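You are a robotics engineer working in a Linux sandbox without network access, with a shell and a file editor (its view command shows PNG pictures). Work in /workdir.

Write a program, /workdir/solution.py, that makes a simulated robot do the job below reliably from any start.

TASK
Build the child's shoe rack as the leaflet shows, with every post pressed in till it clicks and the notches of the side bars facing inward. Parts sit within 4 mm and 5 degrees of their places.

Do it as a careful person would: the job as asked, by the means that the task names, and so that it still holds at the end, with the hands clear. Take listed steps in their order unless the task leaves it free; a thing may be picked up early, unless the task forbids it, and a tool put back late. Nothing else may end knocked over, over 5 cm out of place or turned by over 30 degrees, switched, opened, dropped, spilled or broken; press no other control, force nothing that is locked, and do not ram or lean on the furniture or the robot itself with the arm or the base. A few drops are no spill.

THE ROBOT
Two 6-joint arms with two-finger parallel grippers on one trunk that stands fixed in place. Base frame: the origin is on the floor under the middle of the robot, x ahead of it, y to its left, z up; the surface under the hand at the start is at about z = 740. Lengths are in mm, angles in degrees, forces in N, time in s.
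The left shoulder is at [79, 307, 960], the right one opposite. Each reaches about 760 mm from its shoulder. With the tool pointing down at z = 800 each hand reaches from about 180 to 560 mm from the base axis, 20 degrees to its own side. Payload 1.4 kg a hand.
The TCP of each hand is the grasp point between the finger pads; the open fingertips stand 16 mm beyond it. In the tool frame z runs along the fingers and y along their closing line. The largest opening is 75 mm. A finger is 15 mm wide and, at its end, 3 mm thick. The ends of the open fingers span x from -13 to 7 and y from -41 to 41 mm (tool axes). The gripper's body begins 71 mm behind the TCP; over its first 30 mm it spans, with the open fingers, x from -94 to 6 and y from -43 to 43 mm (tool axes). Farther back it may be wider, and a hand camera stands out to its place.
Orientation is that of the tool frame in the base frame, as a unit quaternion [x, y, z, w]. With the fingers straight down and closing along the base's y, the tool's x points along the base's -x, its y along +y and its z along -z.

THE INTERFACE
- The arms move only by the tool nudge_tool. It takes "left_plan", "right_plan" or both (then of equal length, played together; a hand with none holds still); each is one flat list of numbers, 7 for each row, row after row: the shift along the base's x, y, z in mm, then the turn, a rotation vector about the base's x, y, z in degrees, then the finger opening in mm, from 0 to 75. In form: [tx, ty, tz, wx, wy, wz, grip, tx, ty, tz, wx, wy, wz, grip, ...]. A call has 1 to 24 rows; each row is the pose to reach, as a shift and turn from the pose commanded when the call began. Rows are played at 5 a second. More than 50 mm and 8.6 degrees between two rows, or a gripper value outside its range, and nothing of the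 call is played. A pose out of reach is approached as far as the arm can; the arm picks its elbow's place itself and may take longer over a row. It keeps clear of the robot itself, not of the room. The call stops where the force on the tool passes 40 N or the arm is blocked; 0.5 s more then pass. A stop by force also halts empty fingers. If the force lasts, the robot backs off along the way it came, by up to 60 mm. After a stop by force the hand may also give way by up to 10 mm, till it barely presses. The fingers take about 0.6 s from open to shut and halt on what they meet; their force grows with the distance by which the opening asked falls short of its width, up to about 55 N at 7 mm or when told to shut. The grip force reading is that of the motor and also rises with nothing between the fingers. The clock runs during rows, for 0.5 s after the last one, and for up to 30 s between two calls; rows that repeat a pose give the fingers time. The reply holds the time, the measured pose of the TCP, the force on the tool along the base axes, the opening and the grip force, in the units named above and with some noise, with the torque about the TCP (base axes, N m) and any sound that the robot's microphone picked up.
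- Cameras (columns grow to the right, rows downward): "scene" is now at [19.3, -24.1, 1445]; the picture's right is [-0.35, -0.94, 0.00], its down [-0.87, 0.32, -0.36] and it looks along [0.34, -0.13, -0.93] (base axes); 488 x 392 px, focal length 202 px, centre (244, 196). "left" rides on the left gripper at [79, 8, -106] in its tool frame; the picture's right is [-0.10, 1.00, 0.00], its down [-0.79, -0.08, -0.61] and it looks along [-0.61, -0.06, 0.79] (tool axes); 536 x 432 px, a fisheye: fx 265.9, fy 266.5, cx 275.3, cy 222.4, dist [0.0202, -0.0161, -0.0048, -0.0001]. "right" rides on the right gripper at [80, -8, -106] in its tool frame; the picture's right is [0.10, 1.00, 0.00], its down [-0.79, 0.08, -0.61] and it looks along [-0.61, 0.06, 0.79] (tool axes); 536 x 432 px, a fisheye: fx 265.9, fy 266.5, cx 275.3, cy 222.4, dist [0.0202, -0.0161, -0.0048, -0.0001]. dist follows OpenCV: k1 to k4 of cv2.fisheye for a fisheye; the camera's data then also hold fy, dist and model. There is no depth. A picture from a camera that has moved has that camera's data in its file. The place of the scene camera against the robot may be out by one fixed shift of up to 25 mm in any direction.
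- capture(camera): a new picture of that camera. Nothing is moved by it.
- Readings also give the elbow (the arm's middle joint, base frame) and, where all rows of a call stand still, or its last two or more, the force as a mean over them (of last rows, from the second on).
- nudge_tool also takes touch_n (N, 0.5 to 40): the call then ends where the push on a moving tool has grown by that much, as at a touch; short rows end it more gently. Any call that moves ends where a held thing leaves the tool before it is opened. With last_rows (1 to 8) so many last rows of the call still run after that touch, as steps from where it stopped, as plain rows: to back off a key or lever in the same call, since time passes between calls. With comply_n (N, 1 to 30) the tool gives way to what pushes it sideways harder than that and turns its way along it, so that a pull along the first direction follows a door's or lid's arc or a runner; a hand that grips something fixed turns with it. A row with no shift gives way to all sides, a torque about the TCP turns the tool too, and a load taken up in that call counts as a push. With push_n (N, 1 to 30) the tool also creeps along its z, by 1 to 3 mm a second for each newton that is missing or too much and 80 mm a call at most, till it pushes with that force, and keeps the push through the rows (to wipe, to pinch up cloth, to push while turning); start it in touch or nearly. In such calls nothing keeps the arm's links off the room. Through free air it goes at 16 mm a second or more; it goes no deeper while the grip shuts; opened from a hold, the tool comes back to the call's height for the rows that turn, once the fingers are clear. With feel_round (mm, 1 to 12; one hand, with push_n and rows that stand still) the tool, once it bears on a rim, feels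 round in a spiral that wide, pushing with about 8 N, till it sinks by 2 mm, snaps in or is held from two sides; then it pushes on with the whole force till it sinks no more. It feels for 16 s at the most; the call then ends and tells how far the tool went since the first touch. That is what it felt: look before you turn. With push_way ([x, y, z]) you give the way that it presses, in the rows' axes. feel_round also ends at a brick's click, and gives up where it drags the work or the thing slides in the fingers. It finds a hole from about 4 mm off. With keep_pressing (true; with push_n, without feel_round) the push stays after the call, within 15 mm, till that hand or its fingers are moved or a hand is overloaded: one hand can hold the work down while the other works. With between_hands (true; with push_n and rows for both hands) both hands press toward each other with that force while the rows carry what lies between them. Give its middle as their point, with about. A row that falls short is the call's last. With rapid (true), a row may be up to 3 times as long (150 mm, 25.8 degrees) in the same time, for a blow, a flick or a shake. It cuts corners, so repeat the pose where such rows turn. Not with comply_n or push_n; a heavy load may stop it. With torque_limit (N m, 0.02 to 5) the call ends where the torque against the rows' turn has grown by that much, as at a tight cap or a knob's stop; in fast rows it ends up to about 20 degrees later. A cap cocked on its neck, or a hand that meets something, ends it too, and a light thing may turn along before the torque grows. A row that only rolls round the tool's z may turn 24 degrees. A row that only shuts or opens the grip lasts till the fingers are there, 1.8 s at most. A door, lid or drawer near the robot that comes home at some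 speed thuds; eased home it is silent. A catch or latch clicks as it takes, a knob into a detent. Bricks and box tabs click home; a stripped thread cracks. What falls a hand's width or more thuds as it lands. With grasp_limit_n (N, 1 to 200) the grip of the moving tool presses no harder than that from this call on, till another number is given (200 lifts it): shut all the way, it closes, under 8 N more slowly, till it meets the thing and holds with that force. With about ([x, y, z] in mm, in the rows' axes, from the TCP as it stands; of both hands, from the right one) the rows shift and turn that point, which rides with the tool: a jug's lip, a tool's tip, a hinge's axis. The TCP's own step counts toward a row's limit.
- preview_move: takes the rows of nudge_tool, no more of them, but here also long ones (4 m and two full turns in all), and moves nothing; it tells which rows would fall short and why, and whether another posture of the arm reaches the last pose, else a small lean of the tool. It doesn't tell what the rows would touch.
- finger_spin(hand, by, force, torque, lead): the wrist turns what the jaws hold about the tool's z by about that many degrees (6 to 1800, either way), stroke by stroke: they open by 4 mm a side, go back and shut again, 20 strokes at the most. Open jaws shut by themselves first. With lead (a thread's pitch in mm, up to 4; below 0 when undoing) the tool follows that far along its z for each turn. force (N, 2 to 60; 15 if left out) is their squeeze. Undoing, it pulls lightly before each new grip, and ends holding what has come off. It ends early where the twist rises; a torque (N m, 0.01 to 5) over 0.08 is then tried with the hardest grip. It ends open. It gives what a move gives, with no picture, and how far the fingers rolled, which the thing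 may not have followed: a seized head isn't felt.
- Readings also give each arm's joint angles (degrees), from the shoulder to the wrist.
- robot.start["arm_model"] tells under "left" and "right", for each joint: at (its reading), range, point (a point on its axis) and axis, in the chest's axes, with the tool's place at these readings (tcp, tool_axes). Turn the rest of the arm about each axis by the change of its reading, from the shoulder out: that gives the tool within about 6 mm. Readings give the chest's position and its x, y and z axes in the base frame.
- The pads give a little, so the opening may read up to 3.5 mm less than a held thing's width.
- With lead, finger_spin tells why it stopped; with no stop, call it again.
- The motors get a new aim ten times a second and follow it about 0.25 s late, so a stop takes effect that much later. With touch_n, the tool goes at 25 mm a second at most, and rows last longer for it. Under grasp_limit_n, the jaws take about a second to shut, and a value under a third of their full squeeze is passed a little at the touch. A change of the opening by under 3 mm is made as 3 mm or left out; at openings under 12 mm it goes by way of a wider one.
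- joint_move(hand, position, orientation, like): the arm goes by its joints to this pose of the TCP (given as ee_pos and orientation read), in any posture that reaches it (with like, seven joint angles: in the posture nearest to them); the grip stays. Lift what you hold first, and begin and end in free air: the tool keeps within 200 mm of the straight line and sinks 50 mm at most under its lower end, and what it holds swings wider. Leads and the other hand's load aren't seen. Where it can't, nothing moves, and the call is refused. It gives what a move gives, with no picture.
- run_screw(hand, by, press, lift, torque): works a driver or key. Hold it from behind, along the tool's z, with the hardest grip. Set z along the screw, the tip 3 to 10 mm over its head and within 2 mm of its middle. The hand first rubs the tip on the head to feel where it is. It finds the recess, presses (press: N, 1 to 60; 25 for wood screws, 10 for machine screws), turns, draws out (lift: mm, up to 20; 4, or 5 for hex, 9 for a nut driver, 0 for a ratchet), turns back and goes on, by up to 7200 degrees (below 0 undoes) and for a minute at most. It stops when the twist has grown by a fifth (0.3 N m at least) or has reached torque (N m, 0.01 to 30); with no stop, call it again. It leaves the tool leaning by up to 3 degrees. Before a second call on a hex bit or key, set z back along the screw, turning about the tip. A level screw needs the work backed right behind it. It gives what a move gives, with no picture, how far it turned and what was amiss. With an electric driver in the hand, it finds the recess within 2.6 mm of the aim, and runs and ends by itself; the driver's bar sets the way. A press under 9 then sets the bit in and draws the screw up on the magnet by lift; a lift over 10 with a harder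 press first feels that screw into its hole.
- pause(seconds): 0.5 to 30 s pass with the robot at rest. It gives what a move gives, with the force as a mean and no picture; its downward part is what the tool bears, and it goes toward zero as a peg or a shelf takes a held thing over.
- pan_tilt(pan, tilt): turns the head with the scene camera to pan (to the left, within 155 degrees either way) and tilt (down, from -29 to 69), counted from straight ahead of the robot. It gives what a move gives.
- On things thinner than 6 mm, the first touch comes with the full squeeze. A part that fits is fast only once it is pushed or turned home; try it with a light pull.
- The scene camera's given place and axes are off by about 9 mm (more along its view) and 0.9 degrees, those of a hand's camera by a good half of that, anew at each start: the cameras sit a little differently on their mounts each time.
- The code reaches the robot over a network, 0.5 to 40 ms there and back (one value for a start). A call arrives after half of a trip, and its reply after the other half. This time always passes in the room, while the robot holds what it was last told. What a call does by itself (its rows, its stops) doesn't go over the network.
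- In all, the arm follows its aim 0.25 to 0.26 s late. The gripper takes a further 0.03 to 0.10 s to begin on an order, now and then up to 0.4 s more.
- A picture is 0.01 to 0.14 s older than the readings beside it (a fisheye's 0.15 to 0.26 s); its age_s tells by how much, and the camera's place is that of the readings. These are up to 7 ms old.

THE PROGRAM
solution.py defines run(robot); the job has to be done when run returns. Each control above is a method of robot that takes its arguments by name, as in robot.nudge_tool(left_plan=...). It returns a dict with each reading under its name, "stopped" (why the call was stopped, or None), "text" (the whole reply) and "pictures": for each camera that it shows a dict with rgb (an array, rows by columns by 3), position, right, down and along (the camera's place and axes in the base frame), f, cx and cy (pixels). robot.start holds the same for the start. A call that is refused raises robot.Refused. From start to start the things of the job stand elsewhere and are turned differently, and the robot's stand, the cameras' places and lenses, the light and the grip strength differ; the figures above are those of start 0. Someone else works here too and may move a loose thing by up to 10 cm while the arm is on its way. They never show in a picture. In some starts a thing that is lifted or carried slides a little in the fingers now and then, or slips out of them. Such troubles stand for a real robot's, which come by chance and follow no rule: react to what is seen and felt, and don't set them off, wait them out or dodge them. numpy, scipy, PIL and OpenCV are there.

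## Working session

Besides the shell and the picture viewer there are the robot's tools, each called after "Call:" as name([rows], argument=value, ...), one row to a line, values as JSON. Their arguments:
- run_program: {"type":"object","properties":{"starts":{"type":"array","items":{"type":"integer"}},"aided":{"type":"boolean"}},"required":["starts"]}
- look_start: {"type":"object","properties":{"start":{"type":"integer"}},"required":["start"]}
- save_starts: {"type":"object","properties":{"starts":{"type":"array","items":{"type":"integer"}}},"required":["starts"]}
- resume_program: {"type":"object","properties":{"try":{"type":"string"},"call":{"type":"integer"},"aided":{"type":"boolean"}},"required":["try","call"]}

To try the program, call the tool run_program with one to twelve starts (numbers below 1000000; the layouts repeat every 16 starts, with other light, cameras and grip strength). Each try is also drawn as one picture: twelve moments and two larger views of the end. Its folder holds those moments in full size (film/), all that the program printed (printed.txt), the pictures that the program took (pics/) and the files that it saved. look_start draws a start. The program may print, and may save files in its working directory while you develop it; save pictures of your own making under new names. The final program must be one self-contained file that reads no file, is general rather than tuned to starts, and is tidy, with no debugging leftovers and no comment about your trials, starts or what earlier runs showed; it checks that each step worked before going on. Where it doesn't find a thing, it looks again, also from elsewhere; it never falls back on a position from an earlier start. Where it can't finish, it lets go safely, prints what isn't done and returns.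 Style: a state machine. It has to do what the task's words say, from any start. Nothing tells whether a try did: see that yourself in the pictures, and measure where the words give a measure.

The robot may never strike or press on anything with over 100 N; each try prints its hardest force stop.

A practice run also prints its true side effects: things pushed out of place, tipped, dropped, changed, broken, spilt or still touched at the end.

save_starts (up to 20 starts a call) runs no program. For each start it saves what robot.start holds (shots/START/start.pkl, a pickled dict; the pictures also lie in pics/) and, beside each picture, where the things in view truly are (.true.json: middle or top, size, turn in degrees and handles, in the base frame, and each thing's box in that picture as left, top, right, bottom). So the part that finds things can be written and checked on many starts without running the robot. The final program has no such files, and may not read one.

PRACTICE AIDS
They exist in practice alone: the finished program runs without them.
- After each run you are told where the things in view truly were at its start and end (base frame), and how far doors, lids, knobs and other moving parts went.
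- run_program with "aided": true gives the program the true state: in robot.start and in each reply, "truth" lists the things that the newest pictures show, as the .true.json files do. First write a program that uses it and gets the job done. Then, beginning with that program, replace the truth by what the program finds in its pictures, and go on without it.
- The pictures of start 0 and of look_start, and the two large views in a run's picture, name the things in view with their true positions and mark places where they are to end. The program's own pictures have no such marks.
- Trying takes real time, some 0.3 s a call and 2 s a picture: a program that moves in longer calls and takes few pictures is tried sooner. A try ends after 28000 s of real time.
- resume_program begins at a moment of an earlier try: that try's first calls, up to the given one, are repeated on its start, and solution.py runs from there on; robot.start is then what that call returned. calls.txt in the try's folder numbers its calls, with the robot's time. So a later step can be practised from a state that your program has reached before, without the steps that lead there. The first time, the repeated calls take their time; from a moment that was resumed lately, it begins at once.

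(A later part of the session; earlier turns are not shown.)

View /workdir/v/a.png

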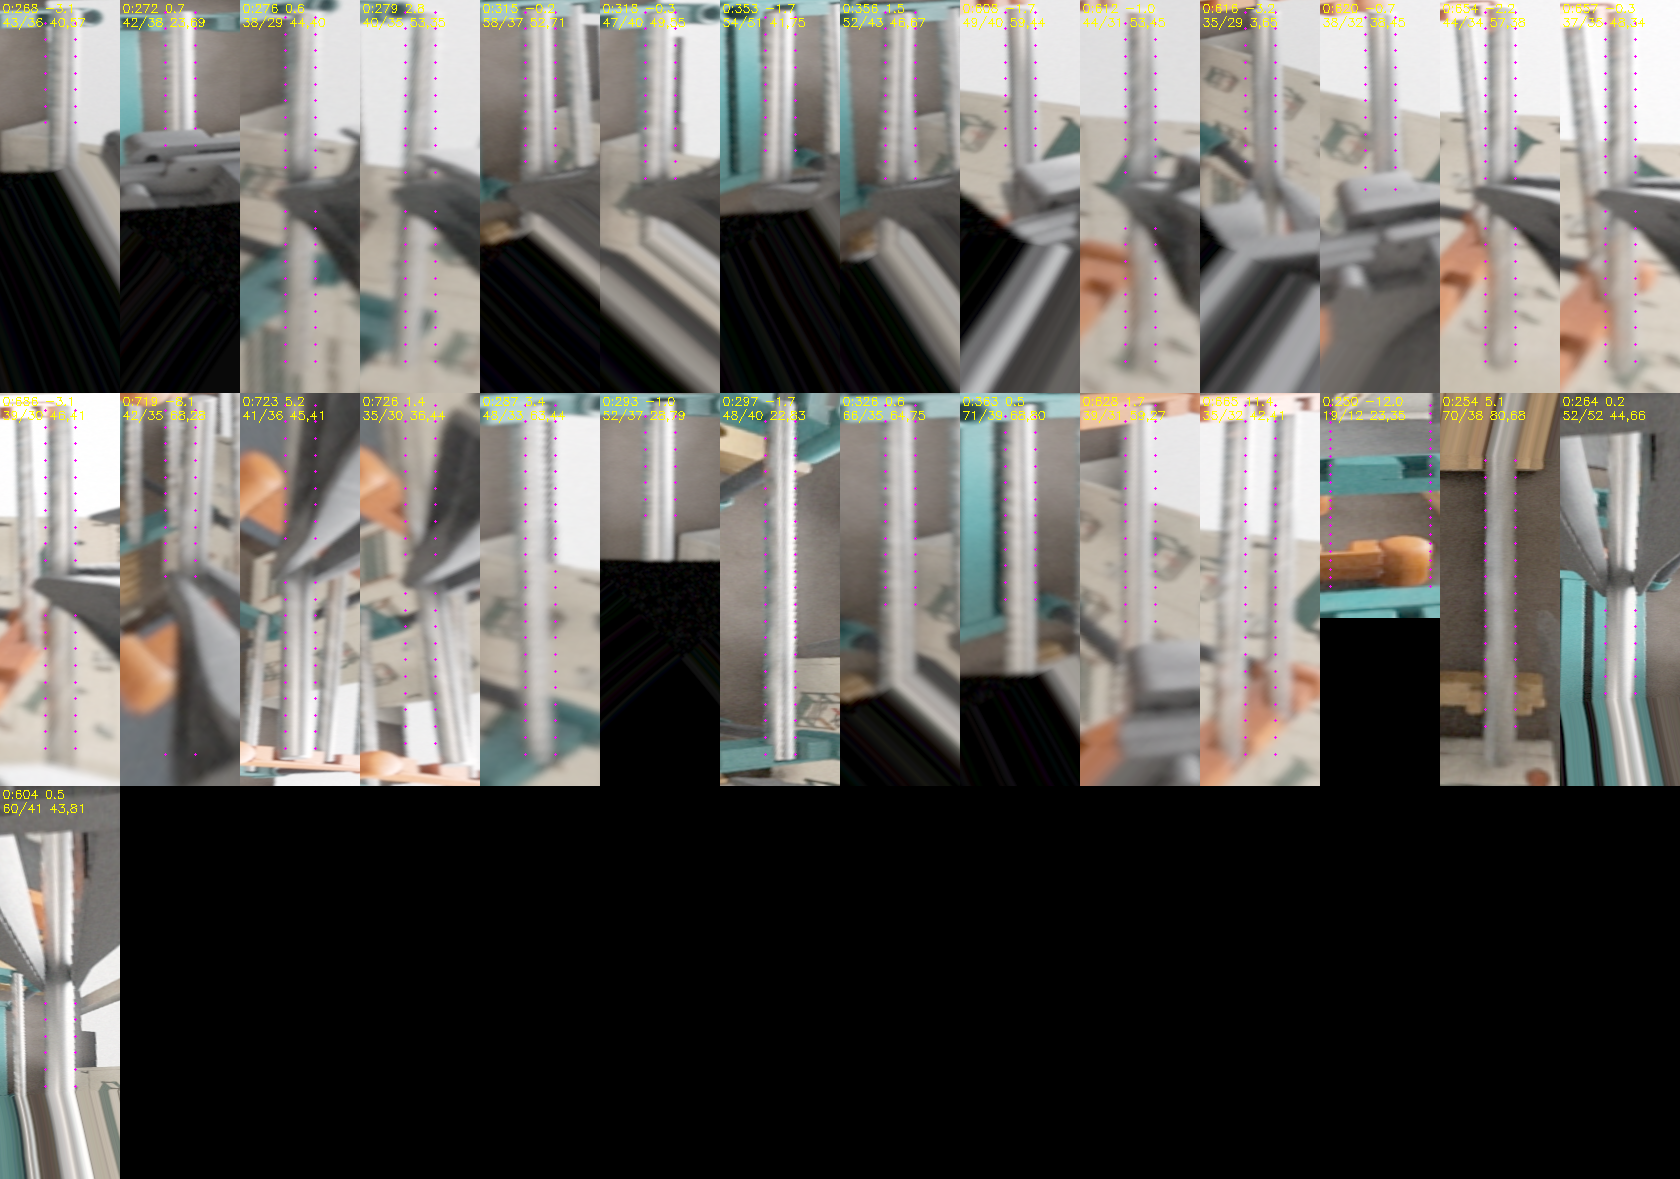

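```bash
cd /workdir && cp -r src /tmp/src_021 && cat > dev/x.py <<'E'
from ed import sub
sub('src/a_geometry.py','import gaussian_filter1d, maximum_filter','import gaussian_filter1d, maximum_filter, uniform_filter1d')
sub('src/b_shapes.py',('class Rod(Shape):','        for end in (-UP, UP):'),'''class Rod(Shape):
    """A rod along z. Its outline is made of its two sides and of the near rims of its ends."""

    def __init__(self, radius, length):
        super().__init__(tubes=[(0, 0, -length / 2, length / 2, radius)])
        self.radius, self.half = radius, length / 2

    def outline(self, eye, focal):
        toward = unit(eye * [1, 1, 0])
        side = np.cross(UP, toward)
        axis = spaced((3 - self.half) * UP, (self.half - 3) * UP, self.half / 24)
        points, out = [axis + self.radius * side, axis - self.radius * side], [0 * axis + side, 0 * axis - side]
''','[:, None] * self.band / self.radius','[:, None]','np.linspace(-0.6, 0.6, 6)','np.linspace(-0.55, 0.55, 6)',
'Rod(8, 118, 7.3)','Rod(8, 118)','Rod(6, 320, 5.6)','Rod(6, 320)')
sub('src/d_sight.py',
('    """A number for each pixel that is high','    r, g, b = rgb'),'''    """A number for each pixel that is high on things of the colour and low round them."""
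''',
('    if colour == "bright":','    return -1.4'),'''    if colour == "silver":
        return np.log(np.minimum(r, 0.5 * (r + b)) + 20)
''',
('    def contrast(self','    def linearise'),'''    @functools.cached_property
    def slopes(self):
        """How the three colours change to the right and downward."""
        image = cv2.GaussianBlur(np.log(self.rgb + 25), (0, 0), 0.8)
        return cv2.Sobel(image, -1, 1, 0) / 8, cv2.Sobel(image, -1, 0, 1) / 8

    def contrast(self, uv, normal, colour):
        """How well the picture bears out an outline at these pixels."""
        inside, outside = (sample(self.signal(colour), uv + k * normal) for k in (-2.5, 2.5))
        return np.clip(inside - outside, -0.1, 0.5)

''',
('        unrest_beyond = 0','        peak = '),'',' - 0.8 * unrest_beyond','',
('    def rod_end(self','class Fit:'),'''    def rod_sides(self, X, points, side, doubt):
        """How far a rod is off to the side at its first and last points in view, how well it shows, and mm per pixel.

        A glossy rod may be lighter or darker than what is behind it; but it has two sharp edges, and is even all along.
        """
        def pixel_step(way):
            return self.pixels(apply(X, axis + way / 2)) - self.pixels(apply(X, axis - way / 2))
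        axis, radius = points * UP, np.abs(points[0] @ side)
        pixel = 1 / np.median(norm(pixel_step(side)))
        step = max(pixel / 4, 0.2)
        reach = int(min(3 * np.sqrt(doubt.diagonal().max()) + pixel, 25) / step)
        middle, half = reach + int((radius + 6 * pixel) / step), round(radius / step)
        strip = self.pixels(apply(X, axis[:, None] + np.arange(-middle, middle + 1)[:, None] * step * side))
        (dx, dy), tangent = (sample(slope, strip) for slope in self.slopes), unit(pixel_step(UP))[:, None]
        across, along = norm(dx * tangent[..., 1:] - dy * tangent[..., :1]), norm(dx * tangent[..., :1] + dy * tangent[..., 1:])
        sharp = np.maximum(across - gaussian_filter1d(across, 2 * pixel / step, axis=1), 0)
        edge = gaussian_filter1d(sharp / (sharp + 0.03), pixel / step / 2, axis=1)
        uneven = uniform_filter1d(along / (along + 0.06), max(1, int((2 * radius - 3 * pixel) / step)), axis=1)
        shifts = np.stack(np.meshgrid(*[np.arange(-reach, reach + 1)] * 2), -1).reshape(-1, 2)
        oddness = np.sum(shifts @ np.linalg.inv(doubt) * shifts, 1) * step ** 2
        shifts, oddness = shifts[oddness < 12], oddness[oddness < 12]
        share = (points[:, 2] - points[:, 2].min()) / np.ptp(points[:, 2])
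        rows, columns = np.arange(len(points)), middle + np.round(shifts @ [1 - share, share]).astype(int)
        inward = [np.sign(points @ side).astype(int) * (half - round(k * pixel / step)) for k in (0, 0.5, 1)]
        score = np.max([edge[rows, columns + k].mean(1) for k in inward], 0) - uneven[rows, columns].mean(1) / 4
        best = np.argmax(score - 0.025 * oddness)
        return shifts[best] * step, score[best], pixel

    def rod_end(self, X, rim, reach):
        """How far along its z a rod's end is from this rim; NaN if it isn't clear within so many mm.

        Whatever the rod mirrors, it looks alike all along; so the first sharp change on the way out is its end.
        """
        way = np.sign(rim[0, 2]) * UP
        pixel = 1 / norm(np.diff(self.pixels(apply(X, [rim[0], rim[0] + way])), axis=0))[0]
        reach = min(2 + reach / pixel, 25)
        steps = np.arange(-reach - 10, reach + 3, 0.25)
        lines = apply(X, rim[:, None] + (pixel * steps[:, None] - BEVEL) * way)
        change = gaussian_filter1d(np.log(sample(self.rgb, self.pixels(lines)) + 20), 3, axis=1, order=1)
        change = np.mean(np.tanh(10 * norm(change)), 0)
        sharp = (change >= maximum_filter(change, 9)) & (change > max(0.2, 0.5 * change.max()))
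        first = steps[np.argmax(sharp)]
        clear = sharp.any() and abs(first) <= reach and pixel < 2 and self.shows(lines).mean() > 0.9
        return first * pixel * way[2] if clear else np.nan


''',
'''        depth, best = kind.breadth / 2 * view.focal[0] / norm(apply(X, points[::every]))[:, None], np.zeros(6)
''','''        best = np.zeros(6)
''','kind.colour, depth)','kind.colour)',
('    def fit(self, view','        belief, own = '),'''    def fit(self, view, kind, start, doubt, surroundings, ends=True):
        """The pose near start at which the outline meets the picture's edges; None if too little of it is in view.

        A seventh unknown is how much wider the thing looks than it is.
        """
        doubt = doubt + spread(0.05, 0.02)
        points, out = self.outline(view, kind, start, surroundings)
        if len(points) < 12:
            return None
        if kind.round:
            return self.fit_rod(view, kind, start, doubt, points, ends)
        X = self.search(view, kind, start, doubt, points, out)
        prior = np.zeros((7, 7))
        prior[:6, :6], prior[6, 6] = np.linalg.inv(doubt), 3
        H = None
        for _ in range(3):
            points, out = self.outline(view, kind, X, surroundings)
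            if len(points) < 12:
                return None
            uv, normal, moves = view.linearise(X, points, out)
            J = np.c_[(normal[:, None] @ moves)[:, 0], np.ones(len(uv))]
            unsure = np.linalg.inv(prior + (J.T @ J / len(J) if H is None else H / 20))
            reach = np.clip(1.5 + 1.5 * np.sqrt(np.sum(J @ unsure * J, 1)), 2, 18)
            offset, found = view.edges(uv, normal, kind.colour, reach)
            x, away = np.zeros(7), np.r_[local(start, X), 0]
            for scale in (2, 1, 0.5, 0, 0):
                residual = offset - J @ x
                weight = found * 4 * min(1, 80 / len(uv)) / (1 + (residual / (0.7 + scale * reach / 3)) ** 2) ** 2
                H = J.T @ (weight[:, None] * J)
                x = np.linalg.solve(H + prior, J.T @ (weight * offset) - prior @ away)
            X = X @ twist(x[:6])
        residual = offset - J @ x
        information = H[:6, :6] - np.outer(H[6, :6], H[6, :6]) / (H[6, 6] + prior[6, 6])
        floor = spread(0.15, 0.3 / kind.length / DEG) * max(1, norm(apply(X, points).mean(0)) / view.focal[0]) ** 2
        blunt = np.linalg.inv(np.eye(6) + information @ floor)
        share = np.mean(found & (np.abs(residual) < 1.2))
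        return Fit(X, blunt @ information, -blunt @ J[:, :6].T @ (weight * residual), share, len(J))

    @staticmethod
    def fit_rod(view, kind, X, doubt, points, ends):
        """Fits a rod by its sides, and by those ends whose faces don't mirror the light into the camera."""
        eye, rim = inv(X)[:3, 3], np.abs(points[:, 2]) >= kind.length / 2
        side, sides = unit(np.cross(UP, eye)), points[~rim]
        if len(sides) < 12:
            return None
        J = np.array([np.r_[side, np.cross(z * UP, side)] for z in (sides[:, 2].min(), sides[:, 2].max())])
        offsets, score, pixel = view.rod_sides(X, sides, side, J @ doubt @ J.T + 0.3 * np.eye(2))
        noise = np.full(2, (0.3 + 0.4 * pixel) * (1 + (kind is RAIL)) * max(1, 0.6 / max(score, 0.1)))

        def best_twist():
            return doubt @ J.T @ np.linalg.solve(J @ doubt @ J.T + np.diag(noise ** 2), offsets)
        aside = X @ twist(best_twist())
        for end in (points[rim & (points[:, 2] * way > 0)] for way in (-1, 1) if ends):
            if len(end) > 2 and (kind is RAIL or np.sign(end[0, 2]) * eye[2] < kind.length / 2):
                square = unit(np.cross(side, end.mean(0) - eye))
                row = np.r_[square, np.cross(end.mean(0), square)]
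                shift = view.rod_end(aside, end, 3 * np.sqrt(row @ doubt @ row) / abs(square[2]))
                if np.isfinite(shift):
                    offsets = np.r_[offsets, shift * square[2] + row @ local(X, aside)]
                    J, noise = np.vstack([J, row]), np.r_[noise, 0.5 + pixel]
        x, weighted = best_twist(), J.T / noise ** 2
        return Fit(X @ twist(x), weighted @ J, -weighted @ (offsets - J @ x), score / 0.7, len(points))

    def follow(self, view, thing):
        """Refines a known thing's pose, and counts whether it was seen or missed.

        A rail in the air or on the rack mirrors too much to be made out; nor does a hand see the ends of its own post.
        """
''',
'        if thing.kind is RAIL and own:','        if thing.kind is RAIL and (thing.hand or thing.built):',
'view.signal("bright" if kind is RAIL else kind.colour)','view.signal(kind.colour)',
'sample(view.signal("bright"), view.pixels(lines))','sample(view.signal("silver"), view.pixels(lines))',
'sample(view.signal("bright"), uv)','sample(view.signal("silver"), uv)')
E
(cd dev && python x.py); python dev/t66.py p 21.0 21.2 21.3 21.5;  python dev/t66.py b 21.0 21.2 21.3 21.5
```

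```text
21.0 lower far left post   l | 64l [ 0.6 -0.4  0.8] u5.8 | 68r [ 0.3 -0.2 -0.2] u1.0 | 71r [-0.1 -0.4 -0.2] u1.2 OK
21.0 lower far right post  r | 90r [-0.0  0.7  0.4] u5.9 | 95l [-0.1 -0.1  0.7] u0.9 | 99l [-0.2 -0.5  1.4] u1.1 OK
21.0 lower near left post  l | 116l [-1.6 -0.4  1.4] u5.8 | 120r [-0.6 -0.5 -0.0] u1.3 | 124r [-2.1  0.3  0.9] u1.3 OK
21.0 lower near right post r | 146r [ 0.0  0.0  1.6] u5.8 | 151l [ 0.3  0.2  2.1] u1.4 | 157l [ 0.8  0.4  2.2] u1.5 FAIL
21.0 upper far left post   l | 400l [-0.4 -0.3  1.8] u5.7 | 404r [-0.0 -1.1  0.6] u0.9 | 409r [-0.3 -1.2  1.0] u1.1 OK
21.0 upper far right post  r OK
21.0 upper near left post  l OK
21.0 upper near right post r OK
21.2 lower far left post   l | 55l [ 1.1 -0.2  1.0] u5.6 | 59r [ 0.4 -0.3  0.0] u0.9 | 62r [-0.3 -0.9  0.4] u1.0 OK
21.2 lower far right post  l | 85l [ 0.8 -0.5  0.3] u5.6 | 89r [ 0.1 -0.5  0.5] u0.9 | 95r [-1.0 -0.5  0.6] u1.0 OK
21.2 lower near left post  l | 113l [ 0.1  0.3  1.1] u5.7 | 117r [ 1.0 -0.2 -0.2] u1.0 | 120r [ 0.8 -0.1  0.1] u1.1 OK
21.2 lower near right post l | 140l [ 0.8  0.2 -0.0] u5.6 | 144r [-1.5  1.6  0.2] u1.4 | 148r [-0.1  2.2  0.6] u1.7 OK
21.3 lower far left post   l | 58l [-1.1 -0.6  0.7] u5.7 | 62r [-0.2  0.4  0.2] u0.9 | 65r [-0.6  0.3  1.0] u1.0 OK
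21.3 lower far right post  r | 85r [-0.1  0.2  1.1] u5.8 | 90l [ 1.3 -0.2  0.6] u0.9 | 94l [ 0.6  0.0  0.0] u0.8 | 97l [-0.7  0.7 -0.4] u1.2 FAIL
21.3 lower near left post  l | 178l [-2.8 -1.6  1.9] u5.6 | 182r [-0.4  0.4  1.0] u1.0 | 186r [-0.7 -0.2  0.1] u0.8 | 189r [-1.5 -0.1  0.3] u1.2 OK
21.3 lower near right post l | 207l [-1.4  0.5  1.7] u5.4 | 211r [-1.4  0.2  1.8] u0.9 | 217r [-3.8  1.9  2.5] u1.2 OK
21.5 lower far left post   l | 96l [-0.9  0.7  1.4] u5.8 | 100r [-0.4 -0.5  0.5] u1.0 | 104r [-1.6 -0.1 -0.1] u1.1 OK
21.5 lower far right post  r | 125r [-1.0  0.2  1.8] u5.9 | 130l [ 1.8 -0.7  1.5] u1.0 | 135l [ 2.7  0.2  1.0] u1.3 OK
21.5 lower near left post  l | 155l [-0.2 -0.6  2.1] u5.7 | 159r [-0.3 -0.6  0.8] u1.0 | 162r [-0.8 -0.2  0.4] u1.1 OK
21.5 lower near right post l | 186l [ 3.3 -1.8  3.7] u5.6 | 190r [-0.8  0.7 -1.1] u0.9 | 194r [-0.5  0.9 -0.5] u0.8 | 198r [-0.5  1.1 -0.3] u0.8 | 202r [-1.1  0.4 -0.7] u1.1 OK
21.5 upper far left post   l OK
21.5 upper far right post  r OK
21.5 upper near left post  l OK
21.5 upper near right post l | 573l [ 0.6 -0.0  3.5] u5.7 | 577r [-0.9  0.2  0.6] u1.2 | 581r [-1.0  0.4  0.3] u0.9 | 585r [-1.1  0.5  0.3] u0.9 FAIL
mean [-0.60  0.15  0.62  1.17] std [ 1.30  0.82  0.82  0.18] lateral rms 1.66 max 4.24
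21.0 right middle bar      r | 198r [-0.6 -0.3 -0.9] u0.7 y-89.8 | 203l [-0.3 -0.1 -1.1] u0.6 y-89.8 | 206l [-0.6 -0.4 -0.8] u0.7 y-89.7 OK
21.0 left middle bar       l | 230l [ 0.5  0.8 -1.5] u0.9 y-89.8 | 234r [ 1.1  0.8 -1.4] u0.6 y-89.6 | 238r [ 1.9  0.7 -1.1] u0.6 y-89.8 OK
21.0 right top bar         r | 511r [-0.4  0.9  0.5] u0.9 y89.9 | 515l [-0.3 -1.0 -0.4] u0.6 y89.9 | 518l [-0.2 -1.0 -1.0] u0.7 y89.3 OK
21.0 left top bar          l | 564l [-0.2  0.3  0.0] u0.9 y89.6 | 568r [ 0.2 -0.6 -0.2] u0.7 y89.9 | 572r [ 0.6 -1.1 -0.5] u0.8 y89.5 OK
21.2 right middle bar      l | 170l [ 1.8  0.5  0.7] u1.0 y89.8 | 174r [ 1.6  0.4 -0.8] u0.7 y89.9 | 179r [ 0.7 -0.1 -0.4] u0.8 y-89.7 OK
21.2 left middle bar       l | 207l [-0.1 -0.2 -0.6] u0.9 y-89.8 | 211r [ 0.0 -0.3 -1.6] u0.6 y-89.8 | 215r [-0.1 -1.2 -0.2] u0.7 y89.5 OK
21.3 right middle bar      r | 242r [-1.0  4.6 -5.9] u1.9 y89.7 | 246l [ 0.1  0.1 -1.0] u1.0 y89.4 | 250l [ 0.9 -0.8 -0.3] u0.7 y89.5 | 256l [ 1.2  0.4  1.4] u0.7 y-89.6 OK
21.3 left middle bar       l | 285l [-0.3  1.1 -0.4] u0.7 y-89.8 | 289r [ 0.2  1.2 -0.7] u0.5 y-89.9 | 292r [ 0.1  0.6 -0.0] u0.6 y89.8 OK
21.5 left middle bar       l | 221l [ 0.5  0.8  0.5] u0.8 y89.4 | 225r [ 0.2  0.5 -0.9] u0.6 y89.3 | 228r [-0.6  0.1 -0.3] u0.7 y89.9 OK
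21.5 right middle bar      r | 252r [-1.1  1.5 -0.1] u1.0 y89.6 | 258l [-0.2  0.3 -1.1] u0.7 y89.5 | 264l [ 0.1 -0.3 -0.3] u0.8 y89.8 OK
21.5 right top bar         r | 636r [-0.0 -3.8 -6.0] u1.3 y89.3 | 640l [-0.7 -4.1 -6.6] u1.2 y88.8 | 643l [-0.5 -3.4 -7.2] u1.3 y88.8 OK
21.5 left top bar          l | 676l [-0.4 -2.3 -7.3] u0.9 y89.9 | 680r [-0.2 -1.2 -0.6] u0.7 y-90.0 | 684r [-0.3 -1.2 -0.7] u0.9 y-89.6 FAIL
mean [ 0.20 -0.58 -0.93  0.77] std [ 0.74  1.09  1.99  0.18] lateral rms 1.45 max 3.47
```

```bash
cd /workdir && cat > dev/t69.py <<'E'
from common import *
np.set_printoptions(precision=1,floatmode='fixed',sign=' ')
# true against believed motion of the held part between two looks of one insertion
R=[]
for run in sys.argv[1:]:
    f=folder(run); ev=events(f)
    for i,a in enumerate(ev):
        if not a.endswith('_fit.pkl'): continue
        looks=list(itertools.takewhile(lambda x:'look' in os.path.basename(x),ev[i+1:])); prev=None
        for l in looks:
            j=load_obj(l); b=j.belief; p=j.move.part; n=number(l)
            if not p.hand: break
            h=p.hand; c=[x for x in truth_of(f,n) if NAMES.get(x['name']) is p.kind]
            t=min(c,key=lambda x:norm(np.array(x['centre'])-middle(p.kind,b.where(p))),default=None)
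            if t is None or norm(np.array(t['centre'])-middle(p.kind,b.where(p)))>30: continue
            gap=abs(j.misfit(p,b.shelf.pose@j.seat.pose)[:,2].mean())
            if prev and gap>j.seat.depth and norm(b.q[h]-prev[0])>.3*DEG:
                def mid(q,lean,k=1): return middle(p.kind,b.kin[h].forward(q+b.joint_error(h,q,lean*k))@p.pose)
                d=np.array(t['centre'])-prev[2]; e=mid(b.q[h],b.lean[h])-mid(prev[0],prev[1])-d; e0=mid(b.q[h],b.lean[h],0)-mid(prev[0],prev[1],0)-d
                R.append(np.r_[e,e0]); print(run,n,p.kind.name[:4],h[0],'true',d,'err',e,'noplay',e0,'dlean',b.lean[h]-prev[1],'dq',(b.q[h]-prev[0])/DEG)
            prev=(b.q[h],b.lean[h],np.array(t['centre'],float))
np.set_printoptions(precision=2); print(np.mean(R,0),np.std(R,0),np.median(np.abs(R),0))
E
python dev/t69.py 21.0 21.2 21.3 21.5
```

```text
21.0 71 post l true [ -1.0  -3.0 -19.0] err [ 0.2 -0.3 -0.0] noplay [ 0.4  0.1 -0.0] dlean [-0.3  0.0  0.0  0.0  0.0  0.0] dq [ 0.0 -0.0  5.2 -7.1 -0.7  0.4]
21.0 99 post r true [  0.0  -2.0 -24.0] err [ 0.2 -0.1  0.5] noplay [ 0.2  0.0  0.6] dlean [ 0.1  0.0  0.0  0.0  0.0  0.0] dq [-0.6  2.0  3.5 -5.7 -0.8 -0.6]
21.0 124 post l true [  0.0  -2.0 -21.0] err [-0.9 -1.4  0.9] noplay [-0.6 -1.1  0.9] dlean [-0.4  0.0  0.0  0.0  0.0  0.0] dq [ 0.6  2.9  1.9 -4.4  0.4  0.2]
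21.0 157 post r true [  4.0   3.0 -20.0] err [-0.4  0.7  0.1] noplay [-0.4  0.8  0.2] dlean [ 0.0  0.0  0.0  0.0  0.0  0.0] dq [ 0.8  2.4  3.1 -6.8 -0.5  0.9]
21.0 176 post r true [  0.0   3.0 -23.0] err [-1.2 -0.2 -0.3] noplay [-1.2  0.1 -0.2] dlean [ 0.3  0.0  0.0  0.0  0.0  0.0] dq [-5.5  6.6  3.5 -3.0 -6.9 -8.9]
21.0 206 midd r true [ -2.0  -3.0 -18.0] err [ 0.0 -0.3  0.2] noplay [-0.0 -0.3  0.2] dlean [ 0.1  0.0  0.0  0.0  0.0  0.0] dq [-0.4  0.1  4.0 -4.6  0.3 -0.4]
21.0 238 midd l true [ -1.0  -1.0 -30.0] err [-0.7 -0.0  1.5] noplay [-0.7  0.4 -0.3] dlean [-0.3  2.0  0.0  0.0  0.0  0.0] dq [ 0.2  1.1  5.2 -5.6 -0.2 -0.1]
21.0 279 rail r true [ 45.0  -1.0 -13.0] err [-0.9 -0.0 -0.6] noplay [-0.9  0.2 -0.6] dlean [ 0.0  0.0  0.0  0.0  0.0  0.0] dq [-5.3  6.3 -4.9 -3.5 -2.5 -4.9]
21.0 318 rail r true [ 42.0   1.0 -11.0] err [ 0.1 -0.7 -1.4] noplay [ 0.2 -0.8 -1.5] dlean [ 0.0  0.0  0.0  0.0  0.0  0.0] dq [-3.5  8.4 -8.5  0.9  1.4 -3.2]
21.0 356 rail r true [ 40.0   2.0 -13.0] err [-1.2 -0.5 -0.6] noplay [-1.2 -0.6 -0.6] dlean [ 0.0  0.0  0.0  0.0  0.0  0.0] dq [-4.7  6.0 -4.4 -2.4 -0.6 -4.6]
21.0 409 post l true [  1.0   2.0 -22.0] err [-0.0 -0.2  0.5] noplay [-0.2 -0.4  0.5] dlean [ 0.3  0.0  0.0  0.0  0.0  0.0] dq [-0.5 -0.7  5.9 -5.2 -0.7 -0.3]
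21.0 518 top  r true [ -1.0   0.0 -21.0] err [-0.2  0.2 -0.4] noplay [-0.3  0.1 -0.4] dlean [ 0.0  0.0  0.0  0.0  0.0  0.0] dq [ 0.1 -1.1  5.8 -4.9  0.0 -0.3]
21.0 572 top  l true [  2.0   4.0 -18.0] err [-0.3 -0.1  0.1] noplay [-0.7 -0.5  0.0] dlean [ 0.6  0.0  0.0  0.0  0.0  0.0] dq [-0.2 -1.4  6.1 -4.8  0.9  1.1]
21.0 620 rail r true [ 42.0  -5.0 -16.0] err [-0.7  0.5 -1.3] noplay [-0.6  0.6 -1.2] dlean [ 0.0  0.0  0.0  0.0  0.0  0.0] dq [-5.5  5.1 -1.5 -5.2 -1.9 -4.7]
21.0 657 rail r true [ 39.0  -2.0 -18.0] err [-0.3 -0.5 -0.3] noplay [-0.3 -0.6 -0.2] dlean [ 0.0  0.0  0.0  0.0  0.0  0.0] dq [-4.8  5.9 -1.4 -3.7 -2.0 -4.2]
21.0 689 rail r true [ 40.0   3.0 -17.0] err [-0.5 -0.9 -0.4] noplay [-0.5 -1.0 -0.4] dlean [ 0.0  0.0  0.0  0.0  0.0  0.0] dq [-5.4  5.6 -0.9 -4.9 -4.3 -5.0]
21.0 729 rail r true [40.0  7.0 -4.0] err [ 0.7  1.2 -1.6] noplay [ 0.6  1.2 -1.6] dlean [ 0.0  0.0  0.0  0.0  0.0  0.0] dq [-7.8  4.5 -1.4 -5.4 -8.0 -6.1]
21.2 62 post l true [ -2.0   0.0 -24.0] err [ 1.1 -0.9  0.6] noplay [ 1.0 -0.9  0.6] dlean [ 0.0  0.0  0.0  0.0  0.0  0.0] dq [ 0.4  2.1  3.2 -5.3  0.3 -0.3]
21.2 95 post l true [ -2.0   4.0 -19.0] err [ 0.2 -0.8 -0.1] noplay [-0.2 -0.4 -2.6] dlean [ 0.0  2.0  0.0  0.0  0.0  0.0] dq [-0.2  0.3  4.1 -3.5 -0.4 -0.0]
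21.2 120 post l true [  0.0   1.0 -21.0] err [-0.2 -0.2  0.1] noplay [-0.3 -0.2  0.1] dlean [ 0.0  0.0  0.0  0.0  0.0  0.0] dq [-1.0  1.9  4.1 -6.2 -1.3 -1.0]
21.2 148 post l true [  5.0   9.0 -22.0] err [-1.4 -0.0  0.4] noplay [-1.4  0.0  0.4] dlean [ 0.0  0.0  0.0  0.0  0.0  0.0] dq [-1.2 -0.4  5.7 -5.0 -0.8 -0.4]
21.2 179 midd l true [ -4.0   0.0 -21.0] err [ 0.7 -0.2  0.8] noplay [ 0.7 -0.2  0.8] dlean [ 0.0  0.0  0.0  0.0  0.0  0.0] dq [ 0.1 -2.3  8.9 -7.2 -0.6 -0.1]
21.2 215 midd l true [ -4.0  -2.0 -23.0] err [ 0.2  0.6  1.0] noplay [ 0.1  0.6  1.0] dlean [ 0.0  0.0  0.0  0.0  0.0  0.0] dq [ 0.4  0.5  4.5 -5.0 -0.1 -0.2]
21.2 244 rail r true [ 0.0  1.0 -1.0] err [-0.1 -0.8  0.7] noplay [-0.1 -0.8  0.7] dlean [ 0.0  0.0  0.0  0.0  0.0  0.0] dq [ 0.0 -0.1  0.2 -0.2 -0.0  0.0]
21.2 254 rail r true [ 40.0  -2.0 -18.0] err [-0.3 -0.6 -0.3] noplay [-0.3 -0.5 -0.2] dlean [ 0.0  0.0  0.0  0.0  0.0  0.0] dq [-4.2  6.2 -6.3 -0.4 -0.9 -4.4]
21.2 292 rail r true [ 43.0  -6.0 -16.0] err [-0.9 -0.1 -1.3] noplay [-0.9 -0.0 -1.3] dlean [ 0.0  0.0  0.0  0.0  0.0  0.0] dq [-5.5  4.3 -3.0 -2.4 -1.8 -4.9]
21.2 338 rail r true [37.0 -2.0 -5.0] err [ 0.4 -2.0 -1.7] noplay [ 0.4 -2.1 -1.7] dlean [ 0.0  0.0  0.0  0.0  0.0  0.0] dq [-4.0  7.0 -8.8  4.6  1.4 -4.1]
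21.2 422 rail r true [ 38.0   1.0 -14.0] err [-0.6 -1.0 -1.8] noplay [-0.7 -1.2 -1.8] dlean [ 0.0  0.0  0.0  0.0  0.0  0.0] dq [-4.5  4.9 -3.7 -1.5 -0.4 -4.2]
21.2 499 rail r true [ 40.0   2.0 -12.0] err [-0.2 -1.4 -1.3] noplay [-0.2 -1.5 -1.3] dlean [ 0.0  0.0  0.0  0.0  0.0  0.0] dq [-5.4  2.7 -1.2 -4.4 -2.1 -5.7]
21.2 541 rail r true [ 0.0 -1.0 -2.0] err [ 0.4 -0.1  0.3] noplay [ 0.4 -0.1  0.3] dlean [ 0.0  0.0  0.0  0.0  0.0  0.0] dq [-0.2  0.1  0.2 -0.1 -0.1 -0.0]
21.2 544 rail r true [ 41.0  -3.0 -18.0] err [-1.2 -0.6 -1.2] noplay [-1.2 -0.7 -1.2] dlean [ 0.0  0.0  0.0  0.0  0.0  0.0] dq [-5.1  3.9 -1.5 -3.4 -0.8 -5.2]
21.3 65 post l true [  0.0   0.0 -19.0] err [ 0.3 -0.6  0.8] noplay [-0.2 -0.4 -1.7] dlean [ 0.0  2.0  0.0  0.0  0.0  0.0] dq [ 0.1  0.8  3.1 -3.7  0.2 -0.1]
21.3 97 post r true [  2.0   5.0 -20.0] err [-0.2  0.3 -0.2] noplay [-0.3  0.3 -0.2] dlean [ 0.0  0.0  0.0  0.0  0.0  0.0] dq [ 0.3  2.6  2.8 -6.9 -1.2  0.7]
21.3 137 post r true [  6.0  -9.0 -22.0] err [-0.7  0.1  0.4] noplay [-0.9  0.7  0.4] dlean [ 0.4  0.0  0.0  0.0  0.0  0.0] dq [ -0.2   4.4   4.6 -13.0   2.0  -2.7]
21.3 158 post r true [  1.0   3.0 -26.0] err [-0.7 -0.2  0.1] noplay [-0.9 -0.2  0.2] dlean [ 0.0  0.0  0.0  0.0  0.0  0.0] dq [-1.3  4.5  1.6 -2.4 -4.9 -3.9]
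21.3 189 post l true [  5.0  -1.0 -22.0] err [-0.4 -0.6  0.0] noplay [-0.5 -0.6 -0.0] dlean [ 0.0  0.0  0.0  0.0  0.0  0.0] dq [ 0.0  2.9  1.5 -4.3  0.3 -0.3]
21.3 217 post l true [  6.0   6.0 -18.0] err [-2.0 -1.4  0.7] noplay [-2.3 -1.0 -1.8] dlean [ 0.0  2.0  0.0  0.0  0.0  0.0] dq [-0.6 -1.3  7.3 -6.5 -0.2  0.1]
21.3 256 midd r true [ -6.0   4.0 -26.0] err [-0.9  0.4  1.1] noplay [-1.1  0.3  1.2] dlean [ 0.0  0.0  0.0  0.0  0.0  0.0] dq [ 2.3  2.1  4.7 -6.3  3.0  0.6]
21.3 292 midd l true [  0.0  -2.0 -26.0] err [ 0.7 -0.6  0.7] noplay [ 0.7 -0.6  0.7] dlean [ 0.0  0.0  0.0  0.0  0.0  0.0] dq [ 0.2  0.7  4.5 -5.1 -0.2 -0.2]
21.3 329 rail r true [ 44.0 -14.0 -17.0] err [-0.9  0.8 -0.9] noplay [-0.8  1.0 -0.8] dlean [ 0.0  0.0  0.0  0.0  0.0  0.0] dq [-4.6  8.1 -9.7  1.3 -1.3 -4.3]
21.3 374 rail r true [ 41.0 -11.0 -22.0] err [-0.3 -1.5 -0.2] noplay [-0.5 -1.7 -2.2] dlean [ 0.0  2.0  0.0  0.0  0.0  0.0] dq [-5.5  3.2  0.0 -7.4 -4.9 -5.1]
21.3 396 rail r true [ 39.0  -9.0 -23.0] err [-1.4 -2.1  0.5] noplay [-1.5 -2.0  0.4] dlean [ 0.0  0.0  0.0  0.0  0.0  0.0] dq [ -6.4   1.2   4.0 -11.2  -8.7  -5.5]
21.3 426 rail r true [ 38.0  -8.0 -10.0] err [-0.4 -1.3  0.0] noplay [-0.4 -1.2  0.1] dlean [ 0.0  0.0  0.0  0.0  0.0  0.0] dq [-4.1  6.6 -8.3  1.1 -3.3 -3.4]
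21.3 442 rail r true [ 0.0  1.0  0.0] err [-0.9 -1.3  0.5] noplay [-0.9 -1.3  0.5] dlean [ 0.0  0.0  0.0  0.0  0.0  0.0] dq [ 0.0 -0.3  0.3 -0.1  0.1  0.1]
21.3 445 rail r true [ 39.0  -7.0 -16.0] err [-1.2 -0.3 -0.7] noplay [-1.2 -0.2 -0.6] dlean [ 0.0  0.0  0.0  0.0  0.0  0.0] dq [-3.5  7.5 -8.1  0.7 -2.5 -3.6]
21.3 468 rail r true [ 41.0  -9.0 -23.0] err [-0.6 -0.5  0.8] noplay [-0.8 -0.4 -1.2] dlean [ 0.0  2.0  0.0  0.0  0.0  0.0] dq [-4.8  6.4 -3.7 -4.0 -5.2 -3.5]
21.3 488 rail r true [ 40.0  -8.0 -13.0] err [ 0.0 -0.3 -0.6] noplay [ 0.0 -0.2 -0.7] dlean [ 0.0  0.0  0.0  0.0  0.0  0.0] dq [-4.0  7.2 -6.5 -0.5 -2.8 -3.1]
21.3 522 rail r true [ 40.0  -9.0 -14.0] err [-0.3 -1.3 -0.6] noplay [-0.3 -1.5 -0.7] dlean [ 0.0  0.0  0.0  0.0  0.0  0.0] dq [-4.1  6.8 -7.1 -0.5 -1.3 -3.9]
21.3 545 rail r true [ 40.0  -4.0 -17.0] err [-0.2 -1.1 -1.4] noplay [-0.3 -1.0 -1.5] dlean [ 0.0  0.0  0.0  0.0  0.0  0.0] dq [-3.5  8.0 -8.3 -0.0 -1.0 -3.5]
21.3 563 rail r true [ 42.0  -7.0 -12.0] err [ 0.1 -1.0 -1.3] noplay [ 0.1 -0.9 -1.4] dlean [ 0.0  0.0  0.0  0.0  0.0  0.0] dq [-4.1  7.4 -8.5  0.1 -1.5 -4.4]
21.5 104 post l true [  3.0   2.0 -21.0] err [-0.9 -1.1 -0.8] noplay [-1.0 -1.0 -0.8] dlean [ 0.0  0.0  0.0  0.0  0.0  0.0] dq [-0.5  1.7  2.6 -4.3 -0.4  0.6]
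21.5 135 post r true [  2.0  -3.0 -20.0] err [-1.1  0.9 -0.7] noplay [-1.1  0.9 -0.7] dlean [ 0.0  0.0  0.0  0.0  0.0  0.0] dq [-0.7  2.1  4.0 -6.7 -0.6 -1.0]
21.5 162 post l true [  5.0   1.0 -19.0] err [-1.0 -0.1 -0.4] noplay [-1.0 -0.1 -0.4] dlean [ 0.0  0.0  0.0  0.0  0.0  0.0] dq [-0.5  2.3  3.1 -5.9  0.1 -0.2]
21.5 202 post l true [ 6.0  0.0 -8.0] err [ 0.3 -0.7 -0.4] noplay [ 0.3 -0.7 -0.4] dlean [ 0.0  0.0  0.0  0.0  0.0  0.0] dq [-1.1  0.9  1.6 -3.3 -1.8 -0.5]
21.5 228 midd l true [  1.0   1.0 -18.0] err [-0.1 -0.7  0.8] noplay [-0.2 -0.7  0.8] dlean [ 0.0  0.0  0.0  0.0  0.0  0.0] dq [-0.5  0.5  3.5 -4.5 -0.8  0.2]
21.5 264 midd r true [  1.0  -3.0 -20.0] err [-0.6 -0.1  0.8] noplay [-0.8  0.1  0.8] dlean [ 0.4  0.0  0.0  0.0  0.0  0.0] dq [-0.4  0.5  4.4 -5.3  0.4  0.3]
21.5 301 rail r true [ 36.0 -11.0 -14.0] err [-1.2  0.4  0.1] noplay [-1.2  0.4  0.0] dlean [ 0.0  0.0  0.0  0.0  0.0  0.0] dq [-5.4  3.5 -1.5 -3.3 -1.2 -5.8]
21.5 338 rail r true [ 39.0 -13.0 -15.0] err [-0.0 -1.4 -0.9] noplay [-0.1 -1.5 -1.0] dlean [ 0.0  0.0  0.0  0.0  0.0  0.0] dq [-6.3  3.1 -0.6 -3.4 -0.5 -5.9]
21.5 381 rail r true [42.0 -5.0  8.0] err [-0.5 -0.3 -0.9] noplay [-0.5 -0.2 -1.0] dlean [ 0.0  0.0  0.0  0.0  0.0  0.0] dq [-6.8  2.0 -4.5  0.4 -1.4 -6.5]
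21.5 432 rail r true [ 39.0 -10.0 -21.0] err [ 0.2 -0.9 -0.8] noplay [ 0.2 -0.9 -0.9] dlean [ 0.0  0.0  0.0  0.0  0.0  0.0] dq [-6.5  2.4  1.6 -5.6 -0.9 -6.9]
21.5 616 post r true [-11.0   7.0 -42.0] err [ 0.2 -0.4  0.2] noplay [ 0.3 -0.3  0.2] dlean [ 0.0  0.0  0.0  0.0  0.0  0.0] dq [ 0.7  0.3  8.4 -5.3 -3.0  1.2]
21.5 643 top  r true [ -2.0   2.0 -14.0] err [-0.1  0.6  0.0] noplay [-0.1  0.6  0.0] dlean [ 0.0  0.0  0.0  0.0  0.0  0.0] dq [ 3.7 -1.7  5.0 -3.2  3.6  1.3]
21.5 680 top  l true [ 0.0  0.0  0.0] err [-0.5  0.0 -0.2] noplay [-0.5  0.0 -0.2] dlean [ 0.0  0.0  0.0  0.0  0.0  0.0] dq [ 0.1 -0.2  0.2 -0.1  0.0 -0.0]
21.5 684 top  l true [  1.0  -1.0 -17.0] err [-0.2 -0.3 -0.2] noplay [-0.2 -0.4 -0.2] dlean [ 0.0  0.0  0.0  0.0  0.0  0.0] dq [ 0.6 -2.1  7.1 -6.9  1.3  0.4]
21.5 703 top  l true [  2.0   1.0 -22.0] err [-0.4  0.6  0.1] noplay [-0.4  0.5  0.1] dlean [ 0.0  0.0  0.0  0.0  0.0  0.0] dq [-0.1 -1.4  6.9 -6.3  0.4 -0.4]
21.5 706 top  l true [ 0.0 -3.0 -8.0] err [-1.9  0.9  4.8] noplay [-1.7  0.8  2.9] dlean [ 0.0  2.0  0.0  0.0  0.2  0.0] dq [ 0.1 -2.4  4.5 -4.7 -0.9 -0.7]
21.5 722 top  l true [ -1.0   1.0 -23.0] err [-0.5 -0.8 -0.4] noplay [-0.5 -0.9 -0.4] dlean [ 0.0  0.0  0.0  0.0  0.0  0.0] dq [ 0.2 -1.0  6.4 -5.4  0.0 -0.3]
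21.5 742 top  l true [  2.0   1.0 -24.0] err [-0.1  0.1 -0.1] noplay [-0.0  0.1 -0.1] dlean [ 0.0  0.0  0.0  0.0  0.0  0.0] dq [-0.2 -0.5  6.0 -5.4  0.3  0.3]
21.5 757 top  l true [-1.0  0.0  0.0] err [ 0.4  0.1 -0.3] noplay [ 0.4  0.1 -0.3] dlean [ 0.0  0.0  0.0  0.0  0.0  0.0] dq [ 0.0 -0.1  0.2 -0.1 -0.0 -0.0]
21.5 760 top  l true [  5.0   0.0 -24.0] err [-0.7 -0.2  0.1] noplay [-0.7 -0.2  0.1] dlean [ 0.0  0.0  0.0  0.0  0.0  0.0] dq [-0.4 -0.5  6.2 -6.3 -0.1 -0.8]
21.5 778 top  l true [  2.0   1.0 -21.0] err [-0.3 -0.2  0.2] noplay [-0.3 -0.2  0.2] dlean [ 0.0  0.0  0.0  0.0  0.0  0.0] dq [-0.1 -1.6  6.9 -6.5  0.2 -0.4]
21.5 800 top  l true [  3.0   1.0 -24.0] err [ 0.2  0.6  0.3] noplay [ 0.3  0.6  0.3] dlean [ 0.0  0.0  0.0  0.0  0.0  0.0] dq [-0.7 -0.4  5.8 -5.5 -0.7 -1.3]
21.5 818 top  l true [ -1.0  -1.0 -23.0] err [ 0.1  0.3  0.9] noplay [ 0.1  0.2  0.9] dlean [ 0.0  0.0  0.0  0.0  0.0  0.0] dq [ 0.2 -1.0  6.2 -5.5 -0.1 -0.6]
21.5 836 top  l true [  0.0   3.0 -27.0] err [-1.1 -0.0  0.6] noplay [-1.1 -0.1  0.5] dlean [ 0.0  0.0  0.0  0.0  0.0  0.0] dq [-0.1 -0.4  6.1 -4.6  0.1 -0.9]
21.5 854 top  l true [  0.0  -1.0 -23.0] err [-0.7 -0.1  0.1] noplay [-0.7 -0.2  0.1] dlean [ 0.0  0.0  0.0  0.0  0.0  0.0] dq [ 0.1 -0.3  5.3 -4.6 -0.2  0.1]
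21.5 873 top  l true [  0.0   0.0 -23.0] err [-0.2 -0.2 -0.4] noplay [-0.2 -0.2 -0.4] dlean [ 0.0  0.0  0.0  0.0  0.0  0.0] dq [-0.2  0.2  4.7 -3.9 -0.5  0.3]
[-0.38 -0.35 -0.06 -0.42 -0.31 -0.26] [ 0.60  0.68  0.91  0.60  0.70  0.90] [ 0.41  0.48  0.54  0.45  0.53  0.56]
```

```bash
cd /workdir && cat > dev/x.py <<'E'
from ed import sub
sub('src/d_sight.py','def fit(self, view, kind, start, doubt, surroundings, ends=True):','def fit(self, view, kind, start, doubt, surroundings, own=False):',
'''        A seventh unknown is how much wider the thing looks than it is.
''','''        A seventh unknown is how much wider the thing looks than it is. A hand sees its own load only roughly, end on.
''',
'points, ends)\n        X =','points, not own)\n        X =',
'''        floor = spread(0.15, 0.3 / kind.length / DEG) * max(1, norm(apply(X, points).mean(0)) / view.focal[0]) ** 2
''','''        floor = spread(1.2, 4) if own else spread(0.2, 0.4 / norm(np.ptp(points, axis=0)) / DEG)
        floor = carried(floor, at(*points.mean(0)), np.eye(4)) * max(1, norm(apply(X, points).mean(0)) / view.focal[0]) ** 2
''',
'[thing]), not own)','[thing]), own)',
'; nor does a hand see the ends of its own post.\n        """','."""','''seen or missed.

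        A rail in the air or on the rack mirrors too much to be made out."""''','''seen or missed.

        A rail in the air or on the rack mirrors too much to be made out.
        """''')
E
(cd dev && python x.py);  python dev/t66.py b 21.0 21.2 21.3 21.5; python dev/t66.py pq 21.0 21.2 21.3 21.5;
```

```text
21.0 right middle bar      r | 198r [-0.6 -0.3 -0.8] u1.5 y-89.7 | 203l [-0.2 -0.8 -1.3] u0.8 y-89.9 | 206l [-0.5 -0.8 -0.8] u0.8 y-89.9 OK
21.0 left middle bar       l | 230l [ 0.2  0.6 -0.9] u1.7 y-89.9 | 234r [ 1.0  0.7 -1.2] u0.9 y-89.2 | 238r [ 1.6  0.6 -1.0] u0.9 y-89.3 OK
21.0 right top bar         r | 511r [-0.0  0.7  0.9] u1.5 y90.0 | 515l [ 0.1 -1.1 -0.7] u0.8 y-90.0 | 518l [ 0.0 -1.1 -1.2] u0.8 y89.4 OK
21.0 left top bar          l | 564l [-0.1  0.3  0.6] u1.6 y-89.7 | 568r [ 0.2 -0.5 -0.2] u0.9 y-89.4 | 572r [ 0.7 -1.1 -0.4] u0.9 y-89.6 OK
21.2 right middle bar      l | 170l [ 1.4  0.6  0.6] u1.6 y89.8 | 174r [ 1.2  0.3 -0.9] u0.9 y89.7 | 179r [ 0.5 -0.2 -0.4] u1.0 y-90.0 OK
21.2 left middle bar       l | 207l [-0.2 -0.2 -1.0] u1.6 y-89.6 | 211r [ 0.3 -0.4 -1.9] u0.8 y-89.4 | 215r [ 0.0 -1.4 -0.4] u0.8 y89.6 OK
21.3 right middle bar      r | 242r [-0.8  4.8 -1.6] u2.2 y89.3 | 246l [ 0.4 -0.1  0.1] u1.1 y89.0 | 250l [ 1.0 -0.8 -0.2] u0.8 y89.2 | 256l [ 1.3  0.4  1.4] u0.8 y-89.8 OK
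21.3 left middle bar       l | 285l [-0.9  0.8 -0.5] u1.4 y-89.8 | 289r [-0.2  0.6 -0.7] u0.7 y-89.8 | 292r [-0.3  0.1 -0.0] u0.8 y90.0 OK
21.5 left middle bar       l | 221l [ 0.5  0.4  0.4] u1.5 y89.8 | 225r [ 0.3  0.0 -1.0] u0.8 y89.9 | 228r [-0.4 -0.3 -0.4] u0.9 y-89.4 OK
21.5 right middle bar      r | 252r [-1.3  2.1  0.2] u1.7 y89.0 | 258l [-0.3  0.0 -1.2] u0.9 y88.9 | 264l [-0.1 -0.6 -0.4] u1.0 y89.3 OK
21.5 right top bar         r | 636r [-0.2 -2.8 -2.5] u1.8 y89.2 | 640l [-0.7 -4.0 -2.8] u1.6 y88.9 | 643l [-0.6 -3.8 -2.9] u1.6 y88.8 OK
21.5 left top bar          l | 676l [-0.3 -2.6 -3.8] u1.5 y-89.7 | 680r [-0.2 -1.2 -0.6] u0.9 y-89.5 | 684r [-0.3 -1.4 -0.7] u1.0 y-88.9 FAIL
mean [ 0.17 -0.80 -0.61  0.95] std [ 0.68  1.11  0.93  0.22] lateral rms 1.54 max 3.86
mean [-0.60  0.16  0.58  1.18] std [ 1.32  0.82  0.84  0.19] lateral rms 1.68 max 4.46
```

```bash
cd /workdir && cat > dev/t70.py <<'E'
from common import *
from t62 import replay
def saturation(rgb,colour):
    r,g=rgb[...,0],rgb[...,1]; return (g-r)/(g+r+20)*(1 if colour=='teal' else -1)
def notch(sight,view,bar,rail,place):
    b=sight.belief; back=inv(b.camera(view.name)); B=back@bar.pose; X=back@place
    way=np.sign(apply(inv(X),B[:3,3])[2]); side=unit(np.cross(UP,inv(X)[:3,3]))
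    P=apply(X,np.array([way*z*UP+y*side for z in np.arange(130,158,1.) for y in np.arange(-3,3.1,1)]))
    def cast(shape,T,rays): return shape.cast(inv(T)[:3,3],rays@T[:3,:3])
    rays=unit(P); front=cast(RAIL.shape,X,rays); behind=cast(bar.kind.shape,B,rays)
    raised=cast(Rod(8.5,340),back@shifted(place,14*UP),rays)
    ok=view.shows(P)&np.isfinite(behind)&(behind>front)&np.isinf(raised)
    Q=rays*np.minimum(front,1e4)[:,None]; ok&=sight.unhidden(Q,Q,None,*sight.surroundings(view.name,[bar,rail]))
    area=len(np.unique(np.round(view.pixels(P[ok])).astype(int),axis=0))
    if area<6: return None
    R=apply(B,np.array([[9.2,y,z] for y in np.arange(-58,59,2.) for z in(11,15)]+[[0,y,33.7] for y in(-58,-54,-24,-20,-16,16,20,24,54,58)])); R=R[view.shows(R)]
    if not len(R): return None
    ref=np.percentile(saturation(sample(view.rgb,view.pixels(R)[None])[0],bar.kind.colour),70)
    s=saturation(sample(view.rgb,view.pixels(P[ok])[None])[0],bar.kind.colour)
    return area,ref,np.median(s),np.percentile(s,25),view.pixels(P[ok]),apply(inv(B),np.zeros(3))
if __name__=='__main__':
  out=[]
  for run in sys.argv[1:]:
    f=folder(run); S=true_shelves(f)
    for a in sorted(glob.glob(f+'/snaps/look*.pkl'),key=number):
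        n=number(a); j=load_obj(a)
        if not any(t.built for t in j.belief.of(MIDDLE_BAR)) or S[n] is None: continue
        job,v,F=replay(run,n); b=job.belief; tr=[apply(inv(S[n]),x['centre']) for x in truth_of(f,n) if x['name']=='rack rail']
        for k in(1,4):
            for bs in job.steps[k]:
                if not bs.part or not F.get(bs.part) or F[bs.part].share<.6: continue
                for rs in job.steps[k+1]:
                    near=min((norm(x-rs.pose[:3,3]) for x in tr),default=999)
                    if rs.part and near>4 or not rs.part and near<25: continue
                    r=notch(job.sight,v,bs.part,rs.part,b.shelf.pose@rs.pose)
                    if r:
                        u=r[4].mean(0).astype(int); im=cv2.resize(cv2.copyMakeBorder((255*(v.rgb/255)**.7)[:,:,::-1].astype(np.uint8),*[20]*4,0)[u[1]:u[1]+40,u[0]:u[0]+40],None,fx=4,fy=4,interpolation=cv2.INTER_CUBIC)
                        for w in (r[4]-u+20.5)*4: im[int(np.clip(w[1],0,159)),int(np.clip(w[0],0,159))]=(255,0,255)
                        out.append((run,n,bs.kind.colour,bool(rs.part),*r[:4],r[5],im))
  pickle.dump(out,open('/tmp/notch.pkl','wb'))
E
time python dev/t70.py 21.0 21.2 21.3 21.5; cat > dev/t71.py <<'E'
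from common import *
O=pickle.load(open('/tmp/notch.pkl','rb'))
for c in('teal','orange'):
  for full in(True,False):
    for lo,hi in((6,15),(15,30),(30,999)):
        x=np.array([o[6]/o[5] for o in O if o[2]==c and o[3]==full and lo<=o[4]<hi])
        if len(x): print(c,full,lo,len(x),np.percentile(x,[0,2,10,50,90,98,100]))
ims=[]
for full in(True,False):
    for o in sorted((o for o in O if o[3]==full and o[4]>=12),key=lambda o:o[6]/o[5]*(-1 if full else 1))[:20]:
        im=o[-1].copy(); cv2.putText(im,f'{o[0][3:]}:{o[1]} {o[6]/o[5]:.2f} {o[4]}',(2,12),0,.4,(0,255,255),1); ims.append(im)
mont(ims,'/workdir/v/a.png',10,1)
E
python dev/t71.py
```

```text
teal True 6 83 [-3.1  -0.02  0.06  0.17  0.5   0.95  1.23]
teal True 15 102 [-1.66 -0.09 -0.03  0.22  0.45  0.61  0.83]
teal True 30 203 [-2.29 -0.16 -0.07  0.08  0.36  0.54  0.8 ]
teal False 6 83 [-0.11  0.14  0.7   1.07  1.88  2.64  2.7 ]
teal False 15 58 [-0.04  0.01  0.6   1.    1.36  1.53  2.2 ]
teal False 30 68 [0.17 0.37 0.76 0.98 1.25 1.61 1.7 ]
orange True 6 18 [0.12 0.12 0.18 0.37 0.68 0.84 0.92]
orange True 15 6 [0.22 0.22 0.24 0.46 0.59 0.61 0.61]
orange True 30 40 [0.11 0.11 0.12 0.4  0.76 1.35 1.66]
orange False 6 23 [0.38 0.38 0.53 0.81 1.44 1.71 1.85]
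orange False 15 9 [0.92 0.93 0.97 1.16 1.85 2.14 2.22]
orange False 30 25 [0.99 1.   1.01 1.13 1.21 1.26 1.27]
real	2m47.400s
user	2m51.231s
sys	0m2.926s
```

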